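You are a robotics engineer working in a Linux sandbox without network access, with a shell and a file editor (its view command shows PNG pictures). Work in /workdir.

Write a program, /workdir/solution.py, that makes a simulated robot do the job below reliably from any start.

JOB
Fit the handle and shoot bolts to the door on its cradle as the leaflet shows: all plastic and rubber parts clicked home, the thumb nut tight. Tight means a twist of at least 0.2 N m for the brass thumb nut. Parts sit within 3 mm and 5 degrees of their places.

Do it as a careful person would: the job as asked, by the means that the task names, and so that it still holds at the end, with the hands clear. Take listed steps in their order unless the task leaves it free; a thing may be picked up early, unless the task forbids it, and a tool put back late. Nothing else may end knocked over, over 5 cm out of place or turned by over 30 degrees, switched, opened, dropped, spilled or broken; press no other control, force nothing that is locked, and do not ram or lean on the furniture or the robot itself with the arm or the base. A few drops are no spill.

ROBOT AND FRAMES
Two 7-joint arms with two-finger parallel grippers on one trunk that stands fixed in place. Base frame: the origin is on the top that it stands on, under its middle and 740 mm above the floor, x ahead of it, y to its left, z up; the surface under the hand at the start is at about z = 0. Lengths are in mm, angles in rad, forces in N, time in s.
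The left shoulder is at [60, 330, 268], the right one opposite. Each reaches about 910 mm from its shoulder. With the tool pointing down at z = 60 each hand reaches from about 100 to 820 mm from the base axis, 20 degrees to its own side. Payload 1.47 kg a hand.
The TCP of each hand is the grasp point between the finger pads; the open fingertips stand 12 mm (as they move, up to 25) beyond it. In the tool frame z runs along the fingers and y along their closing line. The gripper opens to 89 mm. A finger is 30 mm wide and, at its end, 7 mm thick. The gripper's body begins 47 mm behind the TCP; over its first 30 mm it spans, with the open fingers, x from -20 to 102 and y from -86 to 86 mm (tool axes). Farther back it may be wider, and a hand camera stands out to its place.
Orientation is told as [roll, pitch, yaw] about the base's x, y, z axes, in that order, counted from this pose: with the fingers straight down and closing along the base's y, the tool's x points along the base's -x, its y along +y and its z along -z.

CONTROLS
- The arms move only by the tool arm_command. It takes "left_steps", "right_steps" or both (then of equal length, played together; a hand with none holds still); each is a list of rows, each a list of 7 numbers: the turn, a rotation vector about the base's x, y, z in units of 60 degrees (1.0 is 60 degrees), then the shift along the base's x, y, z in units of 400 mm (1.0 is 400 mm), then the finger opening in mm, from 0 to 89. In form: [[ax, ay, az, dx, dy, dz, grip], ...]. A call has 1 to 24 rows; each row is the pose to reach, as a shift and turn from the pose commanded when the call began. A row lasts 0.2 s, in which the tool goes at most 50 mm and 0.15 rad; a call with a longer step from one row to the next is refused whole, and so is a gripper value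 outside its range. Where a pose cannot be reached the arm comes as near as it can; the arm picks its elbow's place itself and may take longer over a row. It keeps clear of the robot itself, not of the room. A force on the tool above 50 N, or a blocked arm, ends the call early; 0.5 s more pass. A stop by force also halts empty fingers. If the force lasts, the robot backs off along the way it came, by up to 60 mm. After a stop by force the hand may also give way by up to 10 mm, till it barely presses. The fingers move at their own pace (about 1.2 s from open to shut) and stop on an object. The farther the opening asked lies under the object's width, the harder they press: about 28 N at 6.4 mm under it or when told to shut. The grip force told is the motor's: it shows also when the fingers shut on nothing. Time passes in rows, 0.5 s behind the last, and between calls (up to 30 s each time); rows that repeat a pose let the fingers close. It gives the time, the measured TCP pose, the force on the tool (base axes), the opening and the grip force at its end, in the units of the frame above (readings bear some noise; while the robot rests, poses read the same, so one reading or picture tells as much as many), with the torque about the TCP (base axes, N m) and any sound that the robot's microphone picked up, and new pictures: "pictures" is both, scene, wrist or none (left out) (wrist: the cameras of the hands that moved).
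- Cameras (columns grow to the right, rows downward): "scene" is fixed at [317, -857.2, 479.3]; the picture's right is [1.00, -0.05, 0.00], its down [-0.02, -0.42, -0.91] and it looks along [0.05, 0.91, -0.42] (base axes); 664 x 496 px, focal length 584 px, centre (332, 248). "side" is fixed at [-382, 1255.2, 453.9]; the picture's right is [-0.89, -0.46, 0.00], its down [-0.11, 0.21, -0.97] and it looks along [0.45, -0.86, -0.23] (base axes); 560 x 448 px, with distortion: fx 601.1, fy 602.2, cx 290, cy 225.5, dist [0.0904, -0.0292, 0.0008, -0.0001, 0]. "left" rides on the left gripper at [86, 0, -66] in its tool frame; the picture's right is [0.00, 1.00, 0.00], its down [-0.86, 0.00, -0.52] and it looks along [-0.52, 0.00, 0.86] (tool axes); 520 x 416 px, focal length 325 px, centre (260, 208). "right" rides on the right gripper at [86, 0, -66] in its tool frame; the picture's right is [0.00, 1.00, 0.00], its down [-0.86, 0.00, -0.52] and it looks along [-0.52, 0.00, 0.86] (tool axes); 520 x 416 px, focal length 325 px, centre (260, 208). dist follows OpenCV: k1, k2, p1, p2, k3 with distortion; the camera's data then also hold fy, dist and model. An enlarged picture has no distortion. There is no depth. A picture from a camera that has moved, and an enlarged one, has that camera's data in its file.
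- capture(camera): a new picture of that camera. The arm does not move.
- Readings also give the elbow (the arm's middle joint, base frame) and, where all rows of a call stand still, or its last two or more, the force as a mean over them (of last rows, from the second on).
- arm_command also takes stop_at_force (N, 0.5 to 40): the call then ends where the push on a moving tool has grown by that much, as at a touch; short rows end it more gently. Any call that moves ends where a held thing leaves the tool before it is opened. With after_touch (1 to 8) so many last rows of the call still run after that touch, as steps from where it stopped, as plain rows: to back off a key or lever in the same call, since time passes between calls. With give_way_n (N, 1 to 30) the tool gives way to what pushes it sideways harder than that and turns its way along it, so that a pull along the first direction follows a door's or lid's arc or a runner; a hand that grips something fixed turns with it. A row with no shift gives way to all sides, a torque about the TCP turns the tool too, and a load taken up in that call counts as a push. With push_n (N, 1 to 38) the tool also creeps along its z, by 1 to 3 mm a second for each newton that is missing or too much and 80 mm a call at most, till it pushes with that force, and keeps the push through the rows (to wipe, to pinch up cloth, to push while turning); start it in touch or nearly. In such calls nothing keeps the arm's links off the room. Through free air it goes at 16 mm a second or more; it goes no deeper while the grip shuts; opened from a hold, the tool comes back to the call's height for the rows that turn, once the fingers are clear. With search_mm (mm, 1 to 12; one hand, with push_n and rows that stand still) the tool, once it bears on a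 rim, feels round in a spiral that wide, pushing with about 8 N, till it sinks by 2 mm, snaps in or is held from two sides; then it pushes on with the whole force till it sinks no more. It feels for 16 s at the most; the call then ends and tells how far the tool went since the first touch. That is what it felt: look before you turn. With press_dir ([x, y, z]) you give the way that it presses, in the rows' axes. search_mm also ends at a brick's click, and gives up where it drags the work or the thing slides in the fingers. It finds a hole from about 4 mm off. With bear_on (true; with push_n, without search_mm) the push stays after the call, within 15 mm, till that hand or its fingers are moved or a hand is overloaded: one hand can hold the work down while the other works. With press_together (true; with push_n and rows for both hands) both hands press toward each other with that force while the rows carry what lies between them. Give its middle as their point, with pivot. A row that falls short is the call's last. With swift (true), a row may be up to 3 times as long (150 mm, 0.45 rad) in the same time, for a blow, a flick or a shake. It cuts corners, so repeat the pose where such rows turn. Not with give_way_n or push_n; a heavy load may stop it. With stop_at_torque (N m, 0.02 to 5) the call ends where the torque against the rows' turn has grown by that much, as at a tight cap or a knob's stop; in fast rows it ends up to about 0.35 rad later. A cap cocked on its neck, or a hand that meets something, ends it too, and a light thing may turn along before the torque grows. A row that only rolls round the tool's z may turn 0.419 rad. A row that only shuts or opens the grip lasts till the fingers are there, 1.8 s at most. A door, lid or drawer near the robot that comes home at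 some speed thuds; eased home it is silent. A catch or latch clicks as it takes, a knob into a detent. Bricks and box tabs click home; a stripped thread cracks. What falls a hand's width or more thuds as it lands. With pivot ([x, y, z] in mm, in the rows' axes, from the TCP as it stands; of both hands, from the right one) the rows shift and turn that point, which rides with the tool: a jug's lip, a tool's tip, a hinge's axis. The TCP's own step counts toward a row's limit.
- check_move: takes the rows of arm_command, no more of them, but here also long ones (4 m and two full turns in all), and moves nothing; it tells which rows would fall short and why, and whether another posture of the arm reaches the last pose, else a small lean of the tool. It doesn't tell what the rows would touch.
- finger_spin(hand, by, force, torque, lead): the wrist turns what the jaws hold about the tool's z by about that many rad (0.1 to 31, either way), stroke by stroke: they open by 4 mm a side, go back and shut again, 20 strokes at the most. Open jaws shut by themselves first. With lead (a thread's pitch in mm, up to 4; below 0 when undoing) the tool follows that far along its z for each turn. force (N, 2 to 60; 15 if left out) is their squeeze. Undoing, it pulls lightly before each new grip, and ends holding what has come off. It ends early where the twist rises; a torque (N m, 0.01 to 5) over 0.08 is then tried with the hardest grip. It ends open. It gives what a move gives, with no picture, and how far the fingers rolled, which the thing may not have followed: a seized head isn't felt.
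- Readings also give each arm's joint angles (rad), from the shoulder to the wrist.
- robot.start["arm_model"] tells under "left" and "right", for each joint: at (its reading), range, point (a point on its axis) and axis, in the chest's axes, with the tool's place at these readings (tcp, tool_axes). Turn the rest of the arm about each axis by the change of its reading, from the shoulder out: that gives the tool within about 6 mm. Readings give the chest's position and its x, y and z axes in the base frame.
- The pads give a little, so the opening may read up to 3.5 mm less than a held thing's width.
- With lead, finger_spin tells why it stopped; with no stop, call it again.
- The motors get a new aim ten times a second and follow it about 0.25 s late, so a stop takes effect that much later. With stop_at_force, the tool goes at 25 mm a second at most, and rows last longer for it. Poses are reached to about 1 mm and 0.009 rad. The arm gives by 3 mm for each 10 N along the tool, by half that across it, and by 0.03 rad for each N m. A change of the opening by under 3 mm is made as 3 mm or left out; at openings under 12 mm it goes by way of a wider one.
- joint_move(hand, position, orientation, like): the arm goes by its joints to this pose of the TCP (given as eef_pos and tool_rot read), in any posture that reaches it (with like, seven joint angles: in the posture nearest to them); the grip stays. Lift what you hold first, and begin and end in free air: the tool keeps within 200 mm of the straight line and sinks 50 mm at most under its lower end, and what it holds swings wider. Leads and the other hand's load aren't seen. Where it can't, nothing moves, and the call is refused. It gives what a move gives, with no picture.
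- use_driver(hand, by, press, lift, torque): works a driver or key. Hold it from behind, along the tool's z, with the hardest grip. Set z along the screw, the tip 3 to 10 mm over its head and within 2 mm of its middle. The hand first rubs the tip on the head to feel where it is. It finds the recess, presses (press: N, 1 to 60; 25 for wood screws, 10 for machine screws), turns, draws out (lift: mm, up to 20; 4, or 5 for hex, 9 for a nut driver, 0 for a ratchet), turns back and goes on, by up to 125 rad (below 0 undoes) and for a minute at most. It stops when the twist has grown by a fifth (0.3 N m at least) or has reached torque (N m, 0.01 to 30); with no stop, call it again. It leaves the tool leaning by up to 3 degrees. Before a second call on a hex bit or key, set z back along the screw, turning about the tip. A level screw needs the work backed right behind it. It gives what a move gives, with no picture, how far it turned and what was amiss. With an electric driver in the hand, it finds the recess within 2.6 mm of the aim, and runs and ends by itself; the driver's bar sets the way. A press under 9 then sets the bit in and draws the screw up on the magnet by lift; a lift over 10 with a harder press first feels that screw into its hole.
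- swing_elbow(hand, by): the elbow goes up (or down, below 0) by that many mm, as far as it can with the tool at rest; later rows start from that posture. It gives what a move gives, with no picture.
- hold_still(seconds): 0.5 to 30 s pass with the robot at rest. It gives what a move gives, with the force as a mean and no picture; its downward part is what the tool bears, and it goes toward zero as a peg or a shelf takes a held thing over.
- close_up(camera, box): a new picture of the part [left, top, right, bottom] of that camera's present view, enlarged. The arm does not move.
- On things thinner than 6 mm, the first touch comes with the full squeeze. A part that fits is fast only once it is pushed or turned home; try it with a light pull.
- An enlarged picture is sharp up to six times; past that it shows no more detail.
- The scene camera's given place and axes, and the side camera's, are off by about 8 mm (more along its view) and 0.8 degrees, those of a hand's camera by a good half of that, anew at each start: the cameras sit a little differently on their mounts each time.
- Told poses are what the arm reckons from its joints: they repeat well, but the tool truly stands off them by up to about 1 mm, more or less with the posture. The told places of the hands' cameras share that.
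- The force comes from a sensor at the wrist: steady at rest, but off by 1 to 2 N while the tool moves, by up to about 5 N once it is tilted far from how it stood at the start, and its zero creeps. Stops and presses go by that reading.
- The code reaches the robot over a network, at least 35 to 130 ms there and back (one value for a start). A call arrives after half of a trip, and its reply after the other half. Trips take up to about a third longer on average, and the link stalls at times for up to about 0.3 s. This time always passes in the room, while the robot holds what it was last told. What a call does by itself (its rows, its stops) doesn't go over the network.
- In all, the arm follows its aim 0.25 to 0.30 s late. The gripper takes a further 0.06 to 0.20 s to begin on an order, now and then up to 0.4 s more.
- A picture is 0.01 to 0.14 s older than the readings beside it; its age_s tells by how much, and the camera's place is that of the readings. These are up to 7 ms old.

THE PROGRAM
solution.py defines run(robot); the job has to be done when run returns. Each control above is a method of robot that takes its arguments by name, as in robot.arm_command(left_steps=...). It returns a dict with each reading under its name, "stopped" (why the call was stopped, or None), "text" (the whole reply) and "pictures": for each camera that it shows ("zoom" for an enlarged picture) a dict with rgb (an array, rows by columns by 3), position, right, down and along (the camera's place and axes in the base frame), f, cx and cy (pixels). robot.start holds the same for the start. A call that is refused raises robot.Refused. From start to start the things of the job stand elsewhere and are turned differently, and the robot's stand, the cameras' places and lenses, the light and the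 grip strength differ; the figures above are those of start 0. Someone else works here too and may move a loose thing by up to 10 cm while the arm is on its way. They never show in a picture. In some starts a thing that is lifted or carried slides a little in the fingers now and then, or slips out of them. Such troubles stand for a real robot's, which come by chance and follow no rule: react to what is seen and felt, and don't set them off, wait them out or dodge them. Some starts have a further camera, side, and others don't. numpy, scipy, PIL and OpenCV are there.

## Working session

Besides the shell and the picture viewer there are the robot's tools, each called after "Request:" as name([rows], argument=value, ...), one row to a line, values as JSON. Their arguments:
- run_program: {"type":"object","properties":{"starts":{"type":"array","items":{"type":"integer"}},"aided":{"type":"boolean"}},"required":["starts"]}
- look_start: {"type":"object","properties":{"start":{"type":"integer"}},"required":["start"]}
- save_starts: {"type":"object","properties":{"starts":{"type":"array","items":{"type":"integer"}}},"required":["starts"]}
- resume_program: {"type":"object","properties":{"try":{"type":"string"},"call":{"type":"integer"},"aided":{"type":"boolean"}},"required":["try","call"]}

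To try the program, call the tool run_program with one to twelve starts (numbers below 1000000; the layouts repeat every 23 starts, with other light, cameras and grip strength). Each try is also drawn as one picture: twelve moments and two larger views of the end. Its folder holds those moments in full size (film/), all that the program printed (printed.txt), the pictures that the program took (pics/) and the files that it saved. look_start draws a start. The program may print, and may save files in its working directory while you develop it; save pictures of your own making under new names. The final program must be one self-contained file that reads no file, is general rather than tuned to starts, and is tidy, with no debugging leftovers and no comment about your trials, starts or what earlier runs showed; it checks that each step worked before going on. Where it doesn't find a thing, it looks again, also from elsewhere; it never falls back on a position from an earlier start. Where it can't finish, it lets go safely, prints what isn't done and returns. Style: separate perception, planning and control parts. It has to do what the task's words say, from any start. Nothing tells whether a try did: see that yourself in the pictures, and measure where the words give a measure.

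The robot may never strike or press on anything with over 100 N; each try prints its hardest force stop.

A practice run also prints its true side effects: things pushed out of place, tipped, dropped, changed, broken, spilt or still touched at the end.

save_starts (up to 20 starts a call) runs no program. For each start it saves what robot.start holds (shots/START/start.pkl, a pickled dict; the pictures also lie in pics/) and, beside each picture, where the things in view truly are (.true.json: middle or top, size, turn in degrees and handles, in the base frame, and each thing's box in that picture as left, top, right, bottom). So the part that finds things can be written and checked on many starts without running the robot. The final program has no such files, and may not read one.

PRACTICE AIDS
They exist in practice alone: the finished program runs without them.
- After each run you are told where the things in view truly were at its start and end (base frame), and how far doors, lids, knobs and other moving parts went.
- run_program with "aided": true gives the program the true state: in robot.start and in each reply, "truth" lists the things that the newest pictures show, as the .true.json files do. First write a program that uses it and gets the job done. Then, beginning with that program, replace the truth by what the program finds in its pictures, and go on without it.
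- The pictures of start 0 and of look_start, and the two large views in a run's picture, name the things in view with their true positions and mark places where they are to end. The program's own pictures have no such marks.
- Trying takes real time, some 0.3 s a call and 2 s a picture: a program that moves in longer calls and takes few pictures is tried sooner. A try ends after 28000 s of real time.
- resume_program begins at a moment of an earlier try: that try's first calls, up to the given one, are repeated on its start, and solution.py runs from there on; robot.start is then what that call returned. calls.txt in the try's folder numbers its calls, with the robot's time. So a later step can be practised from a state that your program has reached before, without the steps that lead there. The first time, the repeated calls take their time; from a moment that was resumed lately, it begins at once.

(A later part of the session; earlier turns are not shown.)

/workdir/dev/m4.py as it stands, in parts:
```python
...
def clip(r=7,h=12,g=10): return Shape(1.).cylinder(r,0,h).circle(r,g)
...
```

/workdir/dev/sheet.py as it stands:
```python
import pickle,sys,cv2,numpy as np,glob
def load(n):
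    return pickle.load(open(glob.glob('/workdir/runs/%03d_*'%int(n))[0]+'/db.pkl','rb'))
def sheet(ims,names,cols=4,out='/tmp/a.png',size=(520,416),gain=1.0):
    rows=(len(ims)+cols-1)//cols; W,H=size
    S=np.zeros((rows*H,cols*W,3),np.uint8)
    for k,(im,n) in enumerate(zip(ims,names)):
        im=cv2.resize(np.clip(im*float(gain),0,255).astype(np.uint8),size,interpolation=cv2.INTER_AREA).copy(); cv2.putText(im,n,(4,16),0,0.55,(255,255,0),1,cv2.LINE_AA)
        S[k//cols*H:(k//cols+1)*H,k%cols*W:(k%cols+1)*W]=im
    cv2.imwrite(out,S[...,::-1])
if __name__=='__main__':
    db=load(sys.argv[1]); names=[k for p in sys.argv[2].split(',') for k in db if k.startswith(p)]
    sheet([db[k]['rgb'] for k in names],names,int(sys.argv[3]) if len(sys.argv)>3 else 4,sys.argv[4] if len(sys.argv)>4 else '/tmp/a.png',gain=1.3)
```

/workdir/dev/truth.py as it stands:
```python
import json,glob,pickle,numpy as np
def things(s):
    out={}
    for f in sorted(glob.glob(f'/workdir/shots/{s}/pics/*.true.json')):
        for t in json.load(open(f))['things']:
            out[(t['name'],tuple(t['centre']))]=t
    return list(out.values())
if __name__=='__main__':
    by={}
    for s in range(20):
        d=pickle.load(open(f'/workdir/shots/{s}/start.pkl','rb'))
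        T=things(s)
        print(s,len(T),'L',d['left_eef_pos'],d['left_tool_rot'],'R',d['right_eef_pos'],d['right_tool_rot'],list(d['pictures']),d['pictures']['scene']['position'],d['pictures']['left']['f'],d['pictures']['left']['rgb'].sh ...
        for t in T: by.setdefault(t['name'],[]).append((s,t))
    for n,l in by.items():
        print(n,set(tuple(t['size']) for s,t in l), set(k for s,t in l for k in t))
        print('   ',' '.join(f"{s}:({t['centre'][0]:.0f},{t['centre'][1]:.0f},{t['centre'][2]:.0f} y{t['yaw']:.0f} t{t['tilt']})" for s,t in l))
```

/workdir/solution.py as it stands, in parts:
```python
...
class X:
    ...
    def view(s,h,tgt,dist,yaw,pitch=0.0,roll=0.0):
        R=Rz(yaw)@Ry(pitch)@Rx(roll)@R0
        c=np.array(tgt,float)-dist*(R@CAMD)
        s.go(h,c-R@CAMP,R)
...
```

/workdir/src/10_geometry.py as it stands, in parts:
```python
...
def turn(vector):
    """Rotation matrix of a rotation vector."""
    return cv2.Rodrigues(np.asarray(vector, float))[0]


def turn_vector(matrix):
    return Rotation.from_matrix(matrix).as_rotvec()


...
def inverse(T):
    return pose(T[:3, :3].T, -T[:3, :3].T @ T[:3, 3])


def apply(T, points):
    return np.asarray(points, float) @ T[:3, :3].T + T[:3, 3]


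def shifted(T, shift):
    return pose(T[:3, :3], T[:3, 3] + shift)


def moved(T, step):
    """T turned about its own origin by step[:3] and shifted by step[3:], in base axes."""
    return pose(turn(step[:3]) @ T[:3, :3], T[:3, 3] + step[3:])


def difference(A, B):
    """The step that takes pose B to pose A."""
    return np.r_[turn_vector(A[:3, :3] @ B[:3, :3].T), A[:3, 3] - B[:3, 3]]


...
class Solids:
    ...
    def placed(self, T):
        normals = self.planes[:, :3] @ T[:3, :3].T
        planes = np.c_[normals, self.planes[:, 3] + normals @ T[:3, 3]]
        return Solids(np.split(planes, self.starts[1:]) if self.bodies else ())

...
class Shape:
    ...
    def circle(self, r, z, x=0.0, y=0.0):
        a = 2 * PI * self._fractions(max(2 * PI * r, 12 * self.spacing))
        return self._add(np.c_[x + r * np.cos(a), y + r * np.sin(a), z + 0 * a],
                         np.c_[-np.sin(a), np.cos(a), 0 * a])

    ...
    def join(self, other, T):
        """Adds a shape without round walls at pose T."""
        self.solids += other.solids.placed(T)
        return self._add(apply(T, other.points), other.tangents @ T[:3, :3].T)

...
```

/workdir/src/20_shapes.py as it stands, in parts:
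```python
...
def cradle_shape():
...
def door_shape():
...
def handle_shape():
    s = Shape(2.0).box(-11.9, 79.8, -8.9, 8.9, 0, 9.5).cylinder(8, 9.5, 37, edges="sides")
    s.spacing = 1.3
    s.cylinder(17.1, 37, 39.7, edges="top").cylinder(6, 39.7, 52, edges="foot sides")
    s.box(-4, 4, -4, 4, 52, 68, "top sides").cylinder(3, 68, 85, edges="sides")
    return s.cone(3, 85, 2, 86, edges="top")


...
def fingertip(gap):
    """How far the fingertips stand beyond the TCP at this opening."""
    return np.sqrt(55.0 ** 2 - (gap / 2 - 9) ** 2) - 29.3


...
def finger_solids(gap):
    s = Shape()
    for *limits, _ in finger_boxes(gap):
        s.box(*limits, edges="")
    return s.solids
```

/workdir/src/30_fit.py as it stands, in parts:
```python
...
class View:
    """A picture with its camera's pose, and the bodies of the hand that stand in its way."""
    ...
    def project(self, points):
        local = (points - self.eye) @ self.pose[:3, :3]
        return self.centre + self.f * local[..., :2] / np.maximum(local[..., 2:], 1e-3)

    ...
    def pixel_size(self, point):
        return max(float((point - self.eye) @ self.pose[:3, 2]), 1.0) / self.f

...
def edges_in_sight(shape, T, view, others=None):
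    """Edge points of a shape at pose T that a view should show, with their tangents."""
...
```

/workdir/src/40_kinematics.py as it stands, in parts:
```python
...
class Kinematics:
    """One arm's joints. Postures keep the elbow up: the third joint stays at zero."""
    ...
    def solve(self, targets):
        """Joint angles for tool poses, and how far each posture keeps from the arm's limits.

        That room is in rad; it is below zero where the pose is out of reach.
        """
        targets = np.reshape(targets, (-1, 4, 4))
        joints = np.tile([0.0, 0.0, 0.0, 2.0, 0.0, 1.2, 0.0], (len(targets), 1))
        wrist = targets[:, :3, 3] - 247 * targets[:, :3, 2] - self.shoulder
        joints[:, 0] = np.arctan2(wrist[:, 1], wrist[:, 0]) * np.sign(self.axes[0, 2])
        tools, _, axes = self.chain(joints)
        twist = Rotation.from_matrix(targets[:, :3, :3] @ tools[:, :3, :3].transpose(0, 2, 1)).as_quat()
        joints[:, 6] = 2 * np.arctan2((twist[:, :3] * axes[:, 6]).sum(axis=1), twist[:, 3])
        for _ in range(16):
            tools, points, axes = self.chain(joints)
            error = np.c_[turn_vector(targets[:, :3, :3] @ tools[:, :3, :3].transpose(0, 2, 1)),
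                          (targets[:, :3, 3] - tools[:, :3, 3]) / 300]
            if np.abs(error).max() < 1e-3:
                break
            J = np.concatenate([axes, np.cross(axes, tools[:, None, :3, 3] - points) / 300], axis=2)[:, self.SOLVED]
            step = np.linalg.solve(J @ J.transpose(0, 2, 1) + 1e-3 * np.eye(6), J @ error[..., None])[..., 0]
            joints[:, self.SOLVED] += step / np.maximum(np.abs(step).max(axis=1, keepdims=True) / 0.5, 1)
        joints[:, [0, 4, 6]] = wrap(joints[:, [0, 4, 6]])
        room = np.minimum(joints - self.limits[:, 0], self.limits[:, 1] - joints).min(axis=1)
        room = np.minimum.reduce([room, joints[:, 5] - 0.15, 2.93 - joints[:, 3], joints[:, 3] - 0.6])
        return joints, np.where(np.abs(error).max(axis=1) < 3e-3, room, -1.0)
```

View /workdir/start0/pics/000_scene.png

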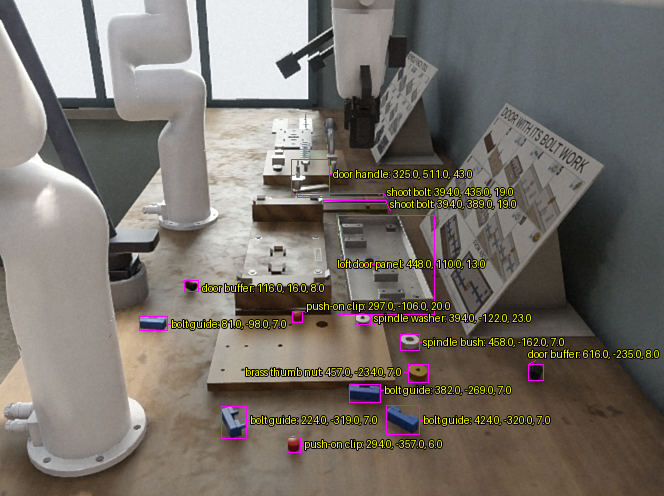

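```bash
cd /workdir && python3 - <<'E'
import sys; sys.path.insert(0,'dev')
from truth import things
for t in sorted(things(0),key=lambda t:t['name']): print({k:v for k,v in t.items() if k!='box'})
E
cat dev/e2.py; ls runs/ runs/007*; python3 -c "
import pickle
d=pickle.load(open('/workdir/shots/0/start.pkl','rb')); print(d['arm_model']); print(d.keys())"
```

```text
{'name': 'bolt crank', 'centre': [226.0, 416.0, 8.0], 'size': [26.0, 54.0, 16.0], 'yaw': -103.0, 'tilt': 0, 'foot_top_z': [0.0, 17.0]}
{'name': 'bolt guide', 'centre': [224.0, -319.0, 7.0], 'size': [14.0, 38.0, 20.0], 'yaw': -156.0, 'tilt': 90, 'foot_top_z': [0.0, 14.0]}
{'name': 'bolt guide', 'centre': [81.0, -98.0, 7.0], 'size': [14.0, 38.0, 20.0], 'yaw': -98.0, 'tilt': 90, 'foot_top_z': [0.0, 14.0]}
{'name': 'bolt guide', 'centre': [424.0, -320.0, 7.0], 'size': [14.0, 38.0, 20.0], 'yaw': -133.0, 'tilt': 90, 'foot_top_z': [0.0, 14.0]}
{'name': 'bolt guide', 'centre': [382.0, -269.0, 7.0], 'size': [14.0, 38.0, 20.0], 'yaw': -118.0, 'tilt': 90, 'foot_top_z': [0.0, 14.0]}
{'name': 'brass thumb nut', 'centre': [457.0, -234.0, 7.0], 'size': [25.0, 25.0, 13.0], 'yaw': 94.0, 'tilt': 0, 'foot_top_z': [0.0, 13.0]}
{'name': 'door buffer', 'centre': [116.0, 16.0, 8.0], 'size': [16.0, 16.0, 24.0], 'yaw': 140.0, 'tilt': 90, 'foot_top_z': [0.0, 16.0]}
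{'name': 'door buffer', 'centre': [616.0, -235.0, 8.0], 'size': [16.0, 16.0, 24.0], 'yaw': 57.0, 'tilt': 90, 'foot_top_z': [0.0, 16.0]}
{'name': 'door handle', 'centre': [325.0, 511.0, 43.0], 'size': [97.0, 34.0, 86.0], 'yaw': 21.0, 'tilt': 0, 'foot_top_z': [0.0, 86.0]}
{'name': 'loft door panel', 'centre': [448.0, 110.0, 13.0], 'size': [360.0, 138.0, 26.0], 'yaw': -90.0, 'tilt': 0, 'foot_top_z': [0.0, 26.0]}
{'name': 'push-on clip', 'centre': [297.0, -106.0, 20.0], 'size': [14.0, 14.0, 12.0], 'yaw': 164.0, 'tilt': 0, 'foot_top_z': [14.0, 26.0]}
{'name': 'push-on clip', 'centre': [294.0, -357.0, 6.0], 'size': [14.0, 14.0, 12.0], 'yaw': -27.0, 'tilt': 0, 'foot_top_z': [0.0, 12.0]}
{'name': 'shoot bolt', 'centre': [394.0, 435.0, 19.0], 'size': [203.0, 12.0, 4.0], 'yaw': 0.0, 'tilt': 0, 'foot_top_z': [17.0, 21.0]}
{'name': 'shoot bolt', 'centre': [394.0, 389.0, 19.0], 'size': [203.0, 12.0, 4.0], 'yaw': 0.0, 'tilt': 0, 'foot_top_z': [17.0, 21.0]}
{'name': 'spindle bush', 'centre': [458.0, -162.0, 7.0], 'size': [26.0, 26.0, 13.0], 'yaw': 166.0, 'tilt': 0, 'foot_top_z': [0.0, 13.0]}
{'name': 'spindle washer', 'centre': [394.0, -122.0, 23.0], 'size': [22.0, 22.0, 3.0], 'yaw': -90.0, 'tilt': 0, 'foot_top_z': [21.0, 24.0]}
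def run(robot):
    x=X(robot); t=time.time()
    x.go('left',[200,600,330])
    # calibration views of the door
    k=0
    for tgt,d,yaw,pitch,roll in [([448,110,10],300,0,0.5,0),([448,110,10],300,1.4,0.5,0),([448,110,10],300,-1.2,0.5,0),([448,110,10],330,0,0.0,0),([448,110,10],330,0.8,-0.1,0),([448,110,10],330,-0.6,0.1,0),([448,110,10],300,0,0.4,0.45),([448,110,10],300,0,0.4,-0.45),([400,110,10],400,2.8,0.6,0)]:
        if x.jview('right',tgt,d,yaw,pitch,roll):
            x.mosaic('right','cal%d'%k,2); x.shot('right','caln%d'%k); k+=1
    for n,tgt in dict(guide=[224,-319,7],buf=[116,16,8],clip=[294,-357,6],bush=[458,-162,7],nut=[457,-234,7],washer=[394,-122,23]).items():
        for j,(d,yaw,pitch) in enumerate([(200,0,0.5),(230,1.2,-0.3),(230,-1.3,-0.3),(260,2.6,-0.35)]):
            if n=='buf' and j==1: yaw=2.0
            if n=='buf' and j==2: yaw=-2.2
            if x.jview('right',tgt,d,yaw,pitch): x.shot('right','%s%d'%(n,j),tgt,6)
    x.jm('right',[300,-330,300],R0)
    for tgt,d,yaw,pitch,roll in [([448,110,10],300,0,0.5,0),([448,110,10],300,-1.4,0.5,0),([448,110,10],300,1.2,0.5,0),([448,110,10],330,0,0.0,0),([448,110,10],330,-0.8,-0.1,0),([448,110,10],300,0,0.4,0.45),([448,110,10],300,0,0.4,-0.45)]:
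        if x.jview('left',tgt,d,yaw,pitch,roll):
            x.mosaic('left','cal%d'%k,2); x.shot('left','caln%d'%k); k+=1
    for n,(tgt,z) in dict(handle=([325,511,40],2.5),crank=([226,416,7],4),boltA=([300,412,19],4),boltB=([490,412,19],4),rack=([394,412,15],1.3)).items():
        for j,(d,yaw,pitch) in enumerate([(220,0,0.5),(280,1.3,-0.3),(280,-1.3,-0.3),(260,-2.8,-0.1)]):
            if x.jview('left',tgt,d+(40 if n=='handle' else 0),yaw,pitch): x.shot('left','%s%d'%(n,j),tgt,z)
    print('t',time.time()-t)
    x.save()
runs/:
002_start1
003_start0
004_start0
005_start0
006_start0
007_start0
008_start0

runs/007_start0:
calls.txt
db.pkl
film
film.png
pics
printed.txt
solution.py
{'left': {'at': [1.30428, -0.43494, -0.79779, 2.21395, -0.32358, 1.25611, -2.48378], 'range': [[-3.05433, 3.05433], [-2.02458, 2.05949], [-3.05433, 3.05433], [-0.05236, 3.15905], [-3.05433, 3.05433], [-1.65806, 3.10669], [-3.05433, 3.05433]], 'point': [[60.0, 330.0, 0.0], [60.0, 330.0, 0.0], [27.5, 449.1, 265.7], [72.5, 426.9, 281.2], [363.2, 233.2, 245.5], [363.2, 233.2, 245.5], [423.5, 186.7, 148.6]], 'axis': [[0.0, 0.0, -1.0], [0.9647, 0.2633, 0.0], [0.111, -0.4065, -0.9069], [0.5027, 0.8101, -0.3017], [-0.7526, 0.5818, 0.3084], [0.6119, 0.7909, 0.0009], [-0.0015, 0.0, 1.0]], 'slides': [False, False, False, False, False, False, False], 'tcp': [423.7, 186.7, -1.2], 'tool_axes': [[-1.0, 0.0006, -0.0015], [0.0006, 1.0, 0.0], [0.0015, 0.0, -1.0]]}, 'right': {'at': [0.76986, -0.26861, -0.11502, 2.11394, -0.03054, 1.29381, -2.47348], 'range': [[-3.05433, 3.05433], [-2.02458, 2.05949], [-3.05433, 3.05433], [-0.05236, 3.15905], [-3.05433, 3.05433], [-1.65806, 3.10669], [-3.05433, 3.05433]], 'point': [[60.0, -330.0, 0.0], [60.0, -330.0, 0.0], [4.2, -384.1, 282.5], [44.5, -353.4, 296.4], [321.3, -138.3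, 277.5], [321.3, -138.3, 277.5], [381.1, -91.1, 180.6]], 'axis': [[0.0, 0.0, 1.0], [-0.6961, 0.718, 0.0], [-0.1905, -0.1847, 0.9641], [-0.612, 0.7903, 0.0305], [0.7556, 0.5957, -0.2726], [-0.6189, 0.7855, 0.001], [0.0001, 0.0014, -1.0]], 'slides': [False, False, False, False, False, False, False], 'tcp': [381.1, -90.9, 30.8], 'tool_axes': [[-1.0, 0.0008, -0.0001], [0.0008, 1.0, 0.0014], [0.0001, 0.0014, -1.0]]}}
dict_keys(['stopped', 'text', 'time', 'left_eef_pos', 'left_tool_rot', 'left_force', 'left_wrist_torque', 'left_finger_gap', 'left_gripper_force', 'left_joint angles', 'left_elbow', 'right_eef_pos', 'right_tool_rot', 'right_force', 'right_wrist_torque', 'right_finger_gap', 'right_gripper_force', 'right_joint angles', 'right_elbow', 'chest position', 'chest axes', 'pictures', 'arm_model'])
```

```bash
cd /workdir && cat dev/m4.py | head -60; cat dev/m2.py | head -30; sed -n 1,5p runs/007_start0/calls.txt; tail -3 runs/007_start0/calls.txt; tail -3 runs/007_start0/printed.txt
```

```text
from lib import *
from m2 import defaults
corr=pickle.load(open('corr0.pkl','rb'))
def tab(thick,low,high,half):
    # wedge: inner face at x=0, rises along z, extends +-half in y
    s=Shape(2.0).prism([(0,0),(thick,0),(thick,high),(0,low)],-half,half)
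    return s
UP=pose(np.c_[X,Z,-Y])
def cradle(W=75,L=200,fz=12,yi=160,yo=195,top=51,bx=57,by=75,br=6.5,bz=13.3,l0=53,l1=66,ly=28,gx=65.6,gy=180.6,gyc=170,gxc=55,gh=10,gt=6.7,glo=5,ghi=12,nx=-15,nw=8.6,ne0=11.6,ne1=-80.6,ns0=0,ns1=-62,nh=9,nt=6,nlo=4,nhi=10):
    s=Shape(3.0).box(-W,W,-L,L,0,fz,'top')
    for k in(-1,1):
        s.box(-W,W,k*yi,k*yo,fz,top,'top sides foot')
        for j in(-1,1):
            s.circle(br,bz,j*bx,k*by)
            s.join(tab(gt,glo,ghi,gh),at(j*gx,k*gyc,top,0 if j>0 else PI)@UP)
            s.join(tab(gt,glo,ghi,gh),at(j*gxc,k*gy,top,k*PI/2)@UP)
        for y in(ns0,ns1): s.join(tab(nt,nlo,nhi,nh),at(nx+k*nw,y,fz,0 if k>0 else PI)@UP)
    s.join(tab(nt,nlo,nhi,nh),at(nx,ne0,fz,PI/2)@UP).join(tab(nt,nlo,nhi,nh),at(nx,ne1,fz,-PI/2)@UP)
    s.outline(rectangle(l0,l1,-ly,ly),fz+.1)
    return s
def board(a=120,b=80,h=14,x0=-103,x1=-77,x2=-43,x3=-17,x4=-30,x5=30,y=54,r=2.7,r2=3.7,r3=9):
    s=Shape(3.).box(-a,a,-b,b,0,h,'top')
    for k in(-1,0,1): s.circle(r,h,x0,k*y).circle(r,h,x1,k*y)
    s.circle(r,h,x2,y).circle(r,h,x3,y).circle(r2,h,x4,0).circle(r2,h,x4,-y).circle(r3,h,x5,y)
    return s
def guide(w=7,l=19,lz=4.8,top=13.4,li=7,sp=13,pr=2.4,pl=6,ch=1,ft=0):
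    s=Shape(1.).box(-l,l,-w,w,lz,top,'top sides').line((-li,-w,lz),(li,-w,lz)).line((-li,w,lz),(li,w,lz))
    for k in(-1,1):
        s.box(k*li,k*l,-w,w,0,lz,'foot sides').cylinder(pr,-pl+ch,0,k*sp,0,'sides').cone(pr-ch,-pl,pr,-pl+ch,k*sp,0,'foot sides')
    return s
def buffer(r=8,h=17,c=2,cr=2.3,sr=3.4,sl=7,sc=1,scr=1):
    return Shape(1.).cylinder(r,0,h-c).cone(r,h-c,r-cr,h,edges='top sides').cylinder(sr,-sl+sc,0,edges='sides').cone(sr-scr,-sl,sr,-sl+sc,edges='foot sides')
def clip(r=7,h=12,g=10): return Shape(1.).cylinder(r,0,h).circle(r,g)
def bush(r=13,h=8,br=6.4,sr=8.8,sl=5): return Shape(1.).cylinder(r,0,h).circle(br,h).cylinder(sr,-sl,0,edges='foot sides')
def nut(r=12.3,h=13,br=3.3,rt=12.1): return Shape(1.).cylinder(r,0,h,edges='foot sides').circle(br,h).circle(rt,h)
def washer(r=11,h=3,br=3.5,rt=10.7): return Shape(1.).cylinder(r,0,h,edges='foot sides').circle(br,h).circle(rt,h)
def crank(a=27,b=7,c=10,d=13,t=4,hw=9,hh=16,sq=4.3,px=20,pr=3,ph=15.5,pc=1):
    s=Shape(1.5).prism([(-a,-b),(-c,-d),(c,-d),(a,-b),(a,b),(c,d),(-c,d),(-a,b)],0,t).box(-hw,hw,-hw,hw,t,hh).outline(rectangle(-sq,sq,-sq,sq),hh)
    for k in(-1,1): s.cylinder(pr,t,ph-pc,k*px,0,'sides').cone(pr,ph-pc,pr-pc,ph,k*px,0,'top sides')
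    return s
def bolt(e=7,l=196,w=6,t=4,tl=8,tw=3.5,r=3.5):
    return Shape(2.).prism([(-e,-w),(l-tl,-w),(l,-tw),(l,tw),(l-tl,w),(-e,w)],0,t).circle(r,t)
def handle(b=10,l=80,w=8,t=10,nr=7.5,rz=36,rt=39,rr=17,sr=6,sz=52,q=4,qz=68,tr=3,tz=85,tc=1):
    return Shape(1.5).box(-b,l,-w,w,0,t).cylinder(nr,t,rz,edges='sides').cylinder(rr,rz,rt).cylinder(sr,rt,sz,edges='sides foot').box(-q,q,-q,q,sz,qz,'top sides').cylinder(tr,qz,tz,edges='sides').circle(tr-tc,tz+tc)
if __name__=='__main__':
    db=load(7); db6=load(6); ims=[]
    def go(f,V,T,fixed=(),slack=[.003,.003,.1,3,3,.5],r=(2,1.4,1,.6,.4,.3),show=1):
        print('==',f.__name__); d=defaults(f)
        T,d,off=measure(f,d,[],T,V,slack,reaches=(4,3,2,1),perview=.4,verbose=False)
        T,d,off=measure(f,d,[k for k in d if k not in fixed],T,V,slack,reaches=r,perview=.4)
        ims.append(draw(V[show],[(f(**d),shifted(T,off[show]))])); return T,d
    V=views(db6,'cradle_top',corr)+views(db6,'cradle_obl',corr)+views(db6,'door_top',corr)+views(db6,'board_top',corr)+views(db6,'door_obl',corr)+views(db,'cal',corr)[:8]
    go(cradle,V,at(274.5,124.8,0),slack=[.001,.001,.02,3,3,.1],r=(2,1.4,1,.7,.5),show=0)
    cv2.imwrite('/tmp/b.png',ims.pop()[330:900,...,::-1])
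    go(board,views(db6,'board_top',corr)+views(db,'washer',corr),at(303,-175,0),fixed=('a','h'),show=0)
    def lie(x,y,z,yaw): return at(x,y,z,yaw)@pose(turn(PI/2*X))
    T=lie(224,-319,7,np.radians(114)); T=T@at(0,0,-3.7); go(guide,views(db,'guide',corr),T,('ft',),show=2)
    T=lie(116,16,8,np.radians(50))@at(0,0,-5); go(buffer,views(db,'buf',corr),T,show=2)
    go(clip,views(db,'clip',corr),at(294,-357,0)); go(bush,views(db,'bush',corr),at(458,-162,5),slack=[.003,.003,.1,3,3,2]); go(nut,views(db,'nut',corr),at(457,-234,0)); go(washer,views(db,'washer',corr),at(394,-122,21))
    go(crank,views(db,'crank',corr),at(226,416,0,np.radians(-13)))
from lib import *
def door(W=65,L=180,H=26,fl=1.5,hx=-15,hr=9,pz=5,pw=20,off=20,y1=70,y2=140,sp=13,bz=17,bw=8,bl=21,br=2.9,ux=47,uy=150,uz=11,uw=9,ur=3.8,dx=47,dz=1.5,dr=2,t=1.5,nw=7,nz=18,d1=35,d2=100):
    s=Shape(2.5)
    s.box(-W,W,-L,L,0,fl,'foot')
    for k in(-1,1):
        s.box(k*W,k*(W-t),-L,L,0,H,''); s.line((k*W,-L,H),(k*W,L,H))
        c=hx-k*off
        s.box(-W,c-nw,k*L,k*(L-t),0,H,'').box(c+nw,W,k*L,k*(L-t),0,H,'').box(-W,W,k*L,k*(L-t),0,nz,'')
        s.line((-W,k*L,H),(c-nw,k*L,H)).line((c+nw,k*L,H),(W,k*L,H)).line((c-nw,k*L,nz),(c+nw,k*L,nz))
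        for j in(-1,1): s.line((c+j*nw,k*(L-.7),nz),(c+j*nw,k*(L-.7),H)); s.line((j*W,k*L,0),(j*W,k*L,H))
        for y in(y1,y2):
            s.box(c-bl,c+bl,k*y-bw,k*y+bw,fl,bz,'top sides')
            for j in(-1,1): s.circle(br,bz,c+j*sp,k*y)
        s.box(ux-uw,ux+uw,k*uy-uw,k*uy+uw,fl,uz,'top sides').circle(ur,uz,ux,k*uy)
        for y in(d1,d2): s.circle(dr,dz,dx,k*y)
    s.box(hx-pw,hx+pw,-pw,pw,fl,pz,'top').circle(hr,pz,hx,0)
    return s
import inspect
def defaults(f): return {k:float(v.default) for k,v in inspect.signature(f).parameters.items()}
if __name__=='__main__':
    db=load(7); db6=load(6)
    V=views(db,'cal')+views(db6,'door_top')+views(db6,'door_obl'); 
    d=defaults(door)
    # coarse per view
    T0=at(444,110,0); corr={'left':np.eye(4),'right':np.eye(4)}
    T,d,_=measure(door,d,[],T0,V,[.01,.01,.05,5,5,3],reaches=(9,7,5,4,3,2),corr=corr)
    free=[k for k in d if k not in('fl','t','L','H')]
    T,d,_=measure(door,d,free,T,V,[.01,.01,.05,5,5,3],reaches=(3,2,1.5,1,.7,.5),corr=corr,perview=.5)
    T,d,off=measure(door,d,free+['L','H'],T,V,[.01,.01,.05,5,5,3],reaches=(1,.7,.5,.4),corr=corr,perview=.5)
    pickle.dump(corr,open('corr0.pkl','wb'))
1 3.6 s arm_command
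2 6.4 s joint_move
3 6.5 s close_up
4 6.5 s close_up
5 6.6 s close_up
213 204.5 s joint_move
214 204.6 s capture
215 204.6 s close_up
jm [365. 516. 163.] [ 0.  -0.3 -1.3] dt 3.2 [-0.927, -0.204, 0.218, 2.443, 0.365, 1.059, 0.918] [-0.1 -0.   0.1] None
jm [454. 433. 166.] [ 0.  -0.1 -2.8] dt 1.8 [-0.204, -0.052, -0.054, 2.267, 0.005, 1.028, 0.077] [ 0.1 -0.1  0.3] None
t 194.43005204200745
```

```bash
cd /workdir && cat > src/60_control.py <<'E'
# ======================================================================================
# Control
# ======================================================================================

class Trouble(Exception):
    """A step did not go as planned."""


class Rig:
    """The robot, with its newest readings."""

    def __init__(self, robot):
        self.robot, self.readings = robot, robot.start
        self.hands = [Hand(self, name) for name in ("left", "right")]

    def call(self, control, **arguments):
        self.readings = getattr(self.robot, control)(**arguments)
        return self.readings

    def play(self, paths, **options):
        """Runs rows that take each hand through its poses; tells why they were stopped."""
        steps = {hand.name + "_steps": hand.rows(path) for hand, path in paths.items()}
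        return self.call("arm_command", **steps, **options)["stopped"]

    def move(self, targets, stride=45.0, rest=0, **options):
        """Takes hands straight to their targets, by so many mm a row, and rests for some rows."""
        steps = {hand: difference(target, hand.pose) for hand, target in targets.items()}
        count = int(np.ceil(max(max(np.linalg.norm(s[:3]) / 0.14, np.linalg.norm(s[3:]) / stride, 1)
                                for s in steps.values())))
        calls = int(np.ceil(count / (24 - rest)))
        count = int(np.ceil(count / calls))
        shares = np.minimum(np.arange(1, count + rest + 1) / count, 1) / calls
        for _ in range(calls):
            paths = {hand: [moved(hand.pose, step * share) for share in shares] for hand, step in steps.items()}
            stopped = self.play(paths, **options)
            if stopped:
                return stopped
        return None


class Hand:
    """One arm with its gripper and its camera."""

    def __init__(self, rig, name):
        self.rig, self.name = rig, name
        start = rig.readings
        chest = pose(np.array(start["chest axes"]).T, start["chest position"])
        self.kinematics = Kinematics(start["arm_model"][name], chest)
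        self.opening = min(self.gap, 89.0)
        self.lens = View(start["pictures"][name])
        self.mount = inverse(self.pose) @ self.lens.told
        self.correction = np.eye(4)

    def _reading(self, key):
        return self.rig.readings[f"{self.name}_{key}"]

    @property
    def pose(self):
        return pose(Rotation.from_euler("xyz", self._reading("tool_rot")).as_matrix() @ TOOL_DOWN,
                    self._reading("eef_pos"))

    @property
    def joints(self):
        return np.array(self._reading("joint angles"))

    @property
    def gap(self):
        return self._reading("finger_gap")

    @property
    def force(self):
        return np.array(self._reading("force"))

    def rows(self, path):
        scale = np.repeat([PI / 3, 400.0], 3)
        return [[*map(float, difference(T, self.pose) / scale), float(self.opening)] for T in path]

    def move(self, target, **options):
        return self.rig.move({self: target}, **options)

    def jaws(self, opening):
        self.opening = opening
        self.rig.play({self: [self.pose]})

    def swing(self, target, joints):
        """Goes to a pose by the joints; tells whether the arm found a way."""
        orientation = Rotation.from_matrix(target[:3, :3] @ TOOL_DOWN).as_euler("xyz")
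        try:
            self.rig.call("joint_move", hand=self.name, position=target[:3, 3].tolist(),
                          orientation=orientation.tolist(), like=joints.tolist())
        except self.rig.robot.Refused:
            return False
        return True

    def _close_up(self, corner, size):
        box = [*map(float, corner), *map(float, np.minimum(corner + size, self.lens.size))]
        return self.rig.robot.close_up(camera=self.name, box=box)["pictures"]["zoom"]

    def _view(self, picture):
        return View(picture, self.correction, finger_solids(self.gap).placed(self.pose))

    def look(self, point, width):
        """An enlarged view that shows so many mm around a point."""
        self.lens.pose = self.pose @ self.mount @ self.correction
        size = self.lens.size * np.clip(width / self.lens.pixel_size(point) / self.lens.size[1], 1 / 6, 1)
        corner = np.clip(self.lens.project(point) - size / 2, 0, self.lens.size - size)
        return self._view(self._close_up(corner, size))

    def overview(self, tiles=2):
        """The camera's whole view, put together from enlarged tiles."""
        size = self.lens.size / tiles
        grid = [[self._close_up(size * (i, j), size) for i in range(tiles)] for j in range(tiles)]
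        return self._view(dict(grid[0][0], rgb=np.vstack([np.hstack([p["rgb"] for p in row]) for row in grid])))


E
sed -i 's/joints\[:, 5\] - 0.15, 2.93 - joints\[:, 3\], joints/joints[:, 5] - 0.15, joints/' src/40_kinematics.py
cat > dev/build.py <<'E'
"""build.py [--final] [extra files...]: concatenates src/*.py (+ dev extras) into solution.py"""
import glob,sys
args=[a for a in sys.argv[1:] if not a.startswith('--')]
text=''.join(open(f).read() for f in sorted(glob.glob('/workdir/src/*.py'))).rstrip()+'\n'
if '--final' not in sys.argv:
    for a in args+['dev/record.py']: text+='\n\n'+open('/workdir/'+a).read()
compile(text,'solution.py','exec')
open('/workdir/solution.py','w').write(text); print(len(text.splitlines()),'lines')
E
cat > dev/record.py <<'E'
import pickle as _pk, time as _tm, traceback as _tb
class _Rec:
    def __init__(s,r):
        s.r=r; s.Refused=r.Refused; s.start=dict(r.start); s.n=0; s.f=open('log.pkl','wb'); s.t0=_tm.time(); s.now=s.start.get('time',0)
        s.put(('start',None,s.start))
    def put(s,e):
        n,kw,r=e
        if isinstance(r,dict):
            r=dict(r); r['pictures']={k:dict(p,rgb=cv2.imencode('.png',p['rgb'],[cv2.IMWRITE_PNG_COMPRESSION,1])[1]) for k,p in (r.get('pictures') or {}).items()}
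        _pk.dump((n,kw,r),s.f); s.f.flush()
    def __getattr__(s,name):
        def call(**kw):
            s.n+=1
            try: r=getattr(s.r,name)(**kw)
            except s.r.Refused as ex:
                s.put((name,kw,str(ex))); print('#%d'%s.n,name,'REFUSED',ex); raise
            s.put((name,kw,dict(r))); s.now=r.get('time',s.now)
            if VERBOSE and name not in('close_up','capture','check_move'):
                hs=[h for h in('left','right') if kw.get('hand')==h or h+'_steps' in kw]
                extra={k:v for k,v in r.items() if not k.startswith(('left_','right_','chest')) and k not in('text','pictures','time','stopped','truth')}
                print('#%d t%.1f'%(s.n,r['time']),name[:5],{k:v for k,v in kw.items() if not k.endswith('_steps') and k not in('like','position','orientation','hand')} or '',*['%s %s %s F%s g%.1f/%.0f'%(h[0],r[h+'_eef_pos'],r[h+'_tool_rot'],r[h+'_force'],r[h+'_finger_gap'],r[h+'_gripper_force']) for h in hs],r['stopped'] or '',extra or '')
            return r
        return call
VERBOSE=globals().get('VERBOSE',True)
_run=run
def run(robot):
    global REC
    np.set_printoptions(precision=2,suppress=True,linewidth=200)
    REC=r=_Rec(robot)
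    try: _run(r)
    except Exception: print(_tb.format_exc())
    print('END calls',r.n,'sim',r.now,'real %.0f'%(_tm.time()-r.t0),'cpu %.0f'%_tm.process_time())
E
cat > dev/phys.py <<'E'
import pickle
def setup(robot):
    d=pickle.load(open('/workdir/shots/0/start.pkl','rb'))
    now=robot.start; robot.start=d; rig=Rig(robot); rig.readings=now if 'left_eef_pos' in now else robot.hold_still(seconds=0.5)
    corr=pickle.load(open('/workdir/dev/corr0.pkl','rb'))
    for h in rig.hands: h.correction=corr[h.name]; h.opening=89.0 if h.gap>88 else (0.0 if h._reading('gripper_force')>8 else h.gap)
    return rig,rig.hands[0],rig.hands[1]
def tool(p,yaw=0,pitch=0,roll=0): return pose(turn(yaw*Z)@turn(pitch*Y)@turn(roll*X)@TOOL_DOWN,p)
def jm(h,T):
    q,room=h.kinematics.solve(T)
    if room[0]<0: print('no IK',room,q)
    if not h.swing(T,q[0]): h.move(T)
def viewpose(h,tgt,dist,yaw,pitch):
    T=tool([0,0,0],yaw,pitch); C=T@h.mount
    return shifted(T,np.array(tgt)-dist*C[:3,2]-C[:3,3])
def show(n,f): print(n,f.pose[:3,3],np.degrees(turn_vector(f.pose[:3,:3])),'score %.2f'%f.score,f.seen)
def draw(view,items,name,others=None):
    im=view.rgb.copy()
    for shape,T in items:
        P,t=edges_in_sight(shape,T,view,others)
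        for u in view.project(P): cv2.circle(im,tuple(int(v) for v in u*16),9,(0,255,0),-1,cv2.LINE_AA,4)
    cv2.imwrite(name+'.png',im[...,::-1])
def full(h,name):
    v=h._view(h.rig.robot.capture(camera=h.name)['pictures'][h.name]); cv2.imwrite(name+'.png',v.rgb[...,::-1]); return v
FLAT=[.002,.002,.1,3,3,.3]
E
cat > dev/p1.py <<'E'
def run(robot):
    rig,L,R=setup(robot)
    jm(R,tool([300,-400,250],0.5))
    # precision of small steps
    jm(L,tool([300,300,120],-0.5))
    T=L.pose
    for d in([0.3,0,0],[0,0.3,0],[0,0,-0.3],[5,0,0],[0,0,-20]):
        T=shifted(T,d); L.move(T); print('err',difference(T,L.pose)*[1e3,1e3,1e3,1,1,1])
    # cradle
    vs=[]
    for yaw,pitch in((-0.6,0.4),(-1.6,0.1)):
        jm(L,viewpose(L,[262,110,12],260,yaw,pitch)); vs.append(L.overview())
    c=fit(cradle_shape(),at(274.8,124.3),vs,[.002,.002,.02,3,3,.5]); show('cradle',c)
    H=at(325,511,0,np.radians(21))@at(-31,0,0)
    best=None; vs=[]
    for yaw,pitch in((-0.6,0.4),(-1.6,-0.1)):
        jm(L,viewpose(L,[325,511,40],260,yaw,pitch)); vs.append(L.look(np.array([325,511,40.]),140))
    for a in(21,201):
        f=fit(handle_shape(),at(325,511,0,np.radians(a))@at(-31,0,0),vs,FLAT); show('handle',f)
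        if best is None or f.score>best.score: best=f
    H=best.pose; draw(vs[1],[(handle_shape(),H)],'a0')
    L.jaws(40)
    cands=[]
    for k in(-1,1):
        G=H@tool([0,0,54+fingertip(8)],k*PI/2); goal=c.pose@at(SPINDLE_X,0,CRADLE_FLOOR,-PI/2)
        cands.append((min(L.kinematics.solve([G,goal@inverse(H)@G])[1]),k,G))
    print([c_[:2] for c_ in cands]); G=max(cands)[2]
    jm(L,shifted(G,[0,0,60])); L.move(G,stride=20); L.jaws(0); print('gap',L.gap)
    L.move(shifted(G,[0,0,90]),stride=30); robot.hold_still(seconds=.5)
    held=inverse(G)@H
    v=L.look(apply(L.pose@held,[0,0,30]),150); f=fit(handle_shape(),L.pose@held,[v],[.05,.05,.05,1,1,1]); show('inhand',f); print('slip',difference(f.pose,L.pose@held)); draw(v,[(handle_shape(),f.pose)],'a1')
    P=goal@inverse(held)
    jm(L,shifted(P,[0,0,80])); L.move(shifted(P,[0,0,14])); full(L,'a2')
    L.move(shifted(P,[0,0,-3]),stride=4,stop_at_force=5); print('dz',difference(L.pose,P)); print(rig.readings['text'])
    L.jaws(40); L.move(shifted(P,[0,0,80])); v=full(L,'a3')
    v=L.look(apply(goal,[20,0,30]),150); f=fit(handle_shape(),goal,[v],[.03,.03,.05,1,1,.5]); print('placed',difference(f.pose,goal),f.score)
    pickle.dump(dict(cradle=c.pose),open('state.pkl','wb'))
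E
python3 dev/build.py dev/phys.py dev/p1.py
```

```text
799 lines
```

Request:
run_program(starts=[0])

```text
start 0: the program ran to its end; ended at 55 s after 36 calls; force stops 0; side effects: none; picture: runs/009_start0/film.png
truly, at the start (base frame, mm): door handle middle [325.0, 511.0, 43.0], turned 21.0 degrees; loft door panel middle [448.0, 110.0, 13.0], turned -90.0 degrees; bolt crank middle [226.0, 416.0, 8.0], turned -103.0 degrees; shoot bolt middle [394.0, 435.0, 19.0], turned 0.0 degrees; shoot bolt middle [394.0, 389.0, 19.0], turned 0.0 degrees; spindle washer middle [394.0, -122.0, 23.0], turned -90.0 degrees; spindle bush middle [458.0, -162.0, 7.0], turned 166.0 degrees; push-on clip middle [297.0, -106.0, 20.0], turned 164.0 degrees; door buffer middle [116.0, 16.0, 8.0], turned 140.0 degrees; push-on clip middle [294.0, -357.0, 6.0], turned -27.0 degrees; door buffer middle [616.0, -235.0, 8.0], turned 57.0 degrees; bolt guide middle [224.0, -319.0, 7.0], turned -156.0 degrees; bolt guide middle [81.0, -98.0, 7.0], turned -98.0 degrees; bolt guide middle [424.0, -320.0, 7.0], turned -133.0 degrees; bolt guide middle [382.0, -269.0, 7.0], turned -118.0 degrees; brass thumb nut middle [457.0, -234.0, 7.0], turned 94.0 degrees
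truly, at the end (base frame, mm): door handle middle [260.0, 93.0, 55.0], turned -90.0 degrees; loft door panel middle [448.0, 110.0, 13.0], turned -90.0 degrees; bolt crank middle [226.0, 416.0, 8.0], turned -103.0 degrees; shoot bolt middle [394.0, 435.0, 19.0], turned 0.0 degrees; shoot bolt middle [394.0, 389.0, 19.0], turned 0.0 degrees; spindle washer middle [394.0, -122.0, 23.0], turned -90.0 degrees; spindle bush middle [458.0, -162.0, 7.0], turned 166.0 degrees; push-on clip middle [297.0, -106.0, 20.0], turned 164.0 degrees; door buffer middle [116.0, 16.0, 8.0], turned 140.0 degrees; push-on clip middle [294.0, -357.0, 6.0], turned -27.0 degrees; door buffer middle [616.0, -235.0, 8.0], turned 57.0 degrees; bolt guide middle [224.0, -319.0, 7.0], turned -156.0 degrees; bolt guide middle [81.0, -98.0, 7.0], turned -98.0 degrees; bolt guide middle [424.0, -320.0, 7.0], turned -133.0 degrees; bolt guide middle [382.0, -269.0, 7.0], turned -118.0 degrees; brass thumb nut middle [457.0, -234.0, 7.0], turned 94.0 degrees
ints allow a turn about the tool's z of": [2.094, -5.585]}
gap 8.0
#26 t46.2 arm_c  l [295.2, 499.9, 169.3] [0.002, 0.004, 1.934] F[0.1, 0.0, -2.0] g8.0/28  {"left joints allow a turn about the tool's z of": [2.269, -5.934]}
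#27 t47.3 hold_ {'seconds': 0.5}  
inhand [294.73 499.42  90.27] [-0.23 -0.11 20.54] score 0.69 288
slip [ 0.   -0.   -0.   -0.44 -0.12  0.44]
#29 t49.8 joint  l [260.4, 123.8, 171.3] [-0.002, -0.004, 0.0] F[0.0, 0.3, -1.6] g8.0/29  
#30 t50.8 arm_c  l [260.0, 124.6, 105.3] [-0.003, 0.003, 0.0] F[-0.2, 0.4, -1.9] g8.0/28  {"left joints allow a turn about the tool's z of": [1.571, -6.283]}
#32 t52.7 arm_c {'stop_at_force': 5} l [260.5, 124.5, 91.5] [-0.002, 0.003, 0.002] F[-0.2, 0.5, 0.2] g8.0/28 stopped in row 5 (left hand): the force on the tool changed by as much as was asked; the commanded pose now lies on the row's line, as far along as the tool got {"left joints allow a turn about the tool's z of": [1.571, -6.283], 'stopped in row 5 (left hand)': "the force on the tool changed by as much as was asked; the commanded pose now lies on the row's line, as far along as the tool got"}
dz [0.   0.   0.   0.16 0.27 0.19]
time: 52.7
left_eef_pos: [260.5, 124.5, 91.5]
left_tool_rot: [-0.002, 0.003, 0.002]
left_force: [-0.2, 0.5, 0.2]
left_wrist_torque: [-0.01, 0.02, 0.01]
left_finger_gap: 8.0
left_gripper_force: 28.4
left_joint angles: [0.808, -0.386, -0.014, 2.859, -0.002, 0.67, -2.346]
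left_elbow: [18.1, 375.3, 559.1]
right_eef_pos: [299.9, -399.8, 250.3]
right_tool_rot: [0.002, -0.005, 0.504]
right_force: [0.8, -0.3, 0.5]
right_wrist_torque: [0.04, 0.13, 0.01]
right_finger_gap: 88.8
right_gripper_force: 0.0
right_joint angles: [-0.302, -0.817, 0.01, 2.639, 0.012, 1.318, 2.34]
right_elbow: [-109.9, -277.0, 507.1]
left joints allow a turn about the tool's z of: [1.571, -6.283]
chest position: [0.1, -0.1, 267.9]
chest axes: [[1.0, 0.0, 0.0], [0.0, 1.0, 0.0], [0.0, 0.0, 1.0]]
stopped in row 5 (left hand): the force on the tool changed by as much as was asked; the commanded pose now lies on the row's line, as far along as the tool got
#33 t54.1 arm_c  l [260.5, 124.5, 91.5] [-0.002, 0.003, 0.002] F[0.0, 0.4, 0.0] g39.6/0  {"left joints allow a turn about the tool's z of": [1.571, -6.283]}
#34 t55.1 arm_c  l [260.5, 124.1, 172.1] [-0.009, -0.002, 0.002] F[0.0, 0.3, 0.1] g39.6/0  {"left joints allow a turn about the tool's z of": [1.745, -6.283]}
placed [ 0.01 -0.    0.01  0.31  0.46 -0.09] 0.6748565275317863
END calls 36 sim 55.1 real 47 cpu 1
```

```bash
cd /workdir && sed -i "s/and k not in('text'/and 'allow a turn' not in k and not k.startswith('stopped') and k not in('text'/; s/r\['stopped'\] or ''/(r['stopped'] or '')[:100]/" dev/record.py && cut -c1-130 runs/009*/printed.txt | head -32; cat > dev/cat.py <<'E'
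import sys,cv2,glob,numpy as np
from sheet import sheet
d=glob.glob('/workdir/runs/%03d_*'%int(sys.argv[1]))[0]
fs=[f for p in sys.argv[2].split(',') for f in sorted(glob.glob(d+'/'+p+'.png'))]
cols=int(sys.argv[3]) if len(sys.argv)>3 else min(4,len(fs)); w=int(sys.argv[4]) if len(sys.argv)>4 else 420
sheet([cv2.imread(f)[...,::-1] for f in fs],[f.split('/')[-1][:-4] for f in fs],cols,'/tmp/a.png',(w,w*4//5),1.2)
E
python3 dev/cat.py 9 'a*'
```

```text
#1 t6.3 joint  r [299.8, -399.8, 250.2] [0.002, -0.005, 0.503] F[0.8, -0.1, 0.4] g88.8/0  
#2 t12.9 joint  l [299.8, 300.1, 119.5] [0.002, -0.004, -0.498] F[0.0, 0.0, 0.0] g88.8/0  
#3 t13.7 arm_c  l [299.9, 300.0, 119.6] [0.002, -0.004, -0.498] F[0.0, 0.0, 0.0] g88.8/0  {"left joints allow a turn about the too
err [ 0.   0.   0.   0.2  0.1 -0.1]
#4 t14.5 arm_c  l [299.9, 300.0, 119.5] [0.002, -0.004, -0.498] F[0.0, 0.0, 0.0] g88.8/0  {"left joints allow a turn about the too
err [0.  0.  0.  0.2 0.4 0. ]
#5 t15.3 arm_c  l [300.8, 301.0, 119.6] [0.002, -0.004, -0.498] F[0.1, 0.1, 0.0] g88.8/0  {"left joints allow a turn about the too
err [ 0.   0.   0.  -0.7 -0.6 -0.4]
#6 t16.2 arm_c  l [305.2, 299.7, 119.4] [0.002, -0.002, -0.498] F[0.2, 0.2, -0.2] g88.8/0  {"left joints allow a turn about the to
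err [-0.96 -1.76 -0.   -0.1   0.7  -0.2 ]
#7 t17.0 arm_c  l [304.7, 300.8, 99.4] [0.0, -0.002, -0.498] F[0.3, 0.1, -0.1] g88.8/0  {"left joints allow a turn about the tool'
err [ 0.8  -2.71  0.01  0.4  -0.4  -0.2 ]
#8 t24.2 joint  l [276.4, 101.3, 174.8] [0.002, 0.398, -0.6] F[0.1, 0.0, 0.0] g88.8/0  
#13 t31.4 joint  l [264.4, 142.1, 172.7] [-0.002, 0.101, -1.602] F[0.4, 0.4, -0.2] g88.8/0  
cradle [275.27 123.9   -0.17] [-0.21  0.04  0.01] score 0.63 1297
#18 t34.1 joint  l [339.9, 502.8, 203.6] [0.002, 0.398, -0.595] F[0.4, -0.1, -0.5] g88.8/0  
#20 t37.0 joint  l [328.2, 574.7, 191.7] [0.0, -0.101, -1.6] F[0.2, 0.0, -0.1] g88.8/0  
handle [295.68 499.8    0.09] [ 0.04  0.04 21.2 ] score 0.71 667
handle [353.28 521.93  -0.01] [  -0.      0.02 -159.08] score 0.17 664
#22 t38.6 arm_c  l [328.1, 574.7, 191.5] [0.0, -0.101, -1.599] F[0.3, 0.0, -0.2] g39.6/0  {"left joints allow a turn about the too
[(np.float64(0.29634607869720364), -1), (np.float64(0.29645720934794495), 1)]
#23 t42.2 joint  l [295.5, 500.1, 139.5] [0.004, 0.0, 1.942] F[0.1, 0.2, -0.1] g39.6/0  
#24 t43.4 arm_c  l [296.0, 499.4, 79.7] [0.0, -0.003, 1.943] F[-0.1, -0.1, -0.2] g39.6/0  {"left joints allow a turn about the too
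#25 t45.0 arm_c  l [295.9, 499.4, 79.6] [-0.002, -0.003, 1.943] F[-0.3, -0.3, -0.1] g8.0/28  {"left joints allow a turn about the 
gap 8.0
#26 t46.2 arm_c  l [295.2, 499.9, 169.3] [0.002, 0.004, 1.934] F[0.1, 0.0, -2.0] g8.0/28  {"left joints allow a turn about the too
#27 t47.3 hold_ {'seconds': 0.5}  
inhand [294.73 499.42  90.27] [-0.23 -0.11 20.54] score 0.69 288
slip [ 0.   -0.   -0.   -0.44 -0.12  0.44]
#29 t49.8 joint  l [260.4, 123.8, 171.3] [-0.002, -0.004, 0.0] F[0.0, 0.3, -1.6] g8.0/29  
#30 t50.8 arm_c  l [260.0, 124.6, 105.3] [-0.003, 0.003, 0.0] F[-0.2, 0.4, -1.9] g8.0/28  {"left joints allow a turn about the too
#32 t52.7 arm_c {'stop_at_force': 5} l [260.5, 124.5, 91.5] [-0.002, 0.003, 0.002] F[-0.2, 0.5, 0.2] g8.0/28 stopped in row 5 (lef
```

View /tmp/a.png

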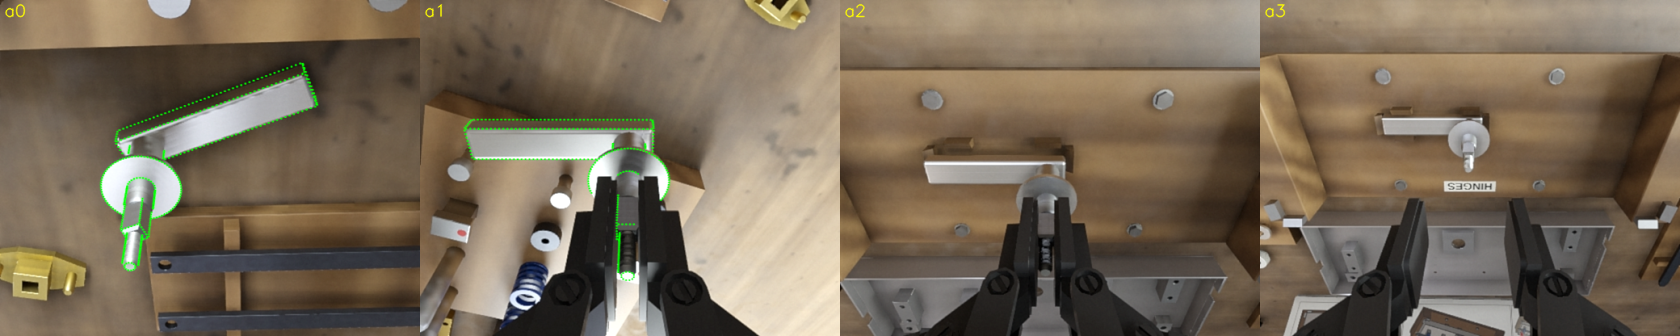

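```bash
cd /workdir && cat > dev/p2.py <<'E'
def run(robot):
    rig,L,R=setup(robot)
    C=at(275.1,124.1,0)
    jm(L,viewpose(L,[444,200,12],260,-0.3,0.2)); v1=L.overview()
    jm(L,tool([400,350,200],0))
    jm(R,viewpose(R,[444,20,12],260,0.3,0.2)); v2=R.overview()
    d=fit(door_shape(),at(444,110,0),[v1,v2],[.002,.002,.02,3,3,.5]); show('door',d); D=d.pose
    G={}
    for h,k in((L,1),(R,-1)):
        h.jaws(18)
        c=[D@tool([0,k*179.15,5+fingertip(2)],a) for a in(0,PI)]
        print(h.kinematics.solve(c)[1]); G[h]=c[0]
        jm(h,shifted(G[h],[0,0,50]))
    rig.move(G,stride=15)
    L.opening=R.opening=0; rig.play({L:[L.pose],R:[R.pose]})
    rig.move({h:shifted(G[h],[0,0,10]) for h in G},stride=4,rest=3)
    full(L,'a0')
    rig.move({h:shifted(G[h],[0,0,100]) for h in G},stride=20,rest=3)
    M=C@at(0,0,52)@inverse(D)
    rig.move({h:shifted(M@G[h],[0,0,48]) for h in G},stride=25,rest=3)
    full(L,'a1'); full(R,'a2')
    rig.move({h:shifted(M@G[h],[0,0,14]) for h in G},stride=10,stop_at_force=8)
    rig.move({h:shifted(M@G[h],[0,0,-2]) for h in G},stride=4,stop_at_force=8)
    for h in G: print(difference(h.pose,M@G[h]))
    L.opening=R.opening=18; rig.play({L:[L.pose],R:[R.pose]})
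    rig.move({h:shifted(M@G[h],[0,0,80]) for h in G},stride=30)
    jm(R,tool([350,-300,200],0))
    jm(L,viewpose(L,[262,124,60],260,-0.3,0.4)); v=L.overview(); f=fit(door_shape(),C@at(0,0,52),[v],[.02,.02,.02,3,3,2]); show('door',f); draw(v,[(door_shape(),f.pose)],'a3')
E
python3 dev/build.py dev/phys.py dev/p2.py
```

```text
790 lines
```

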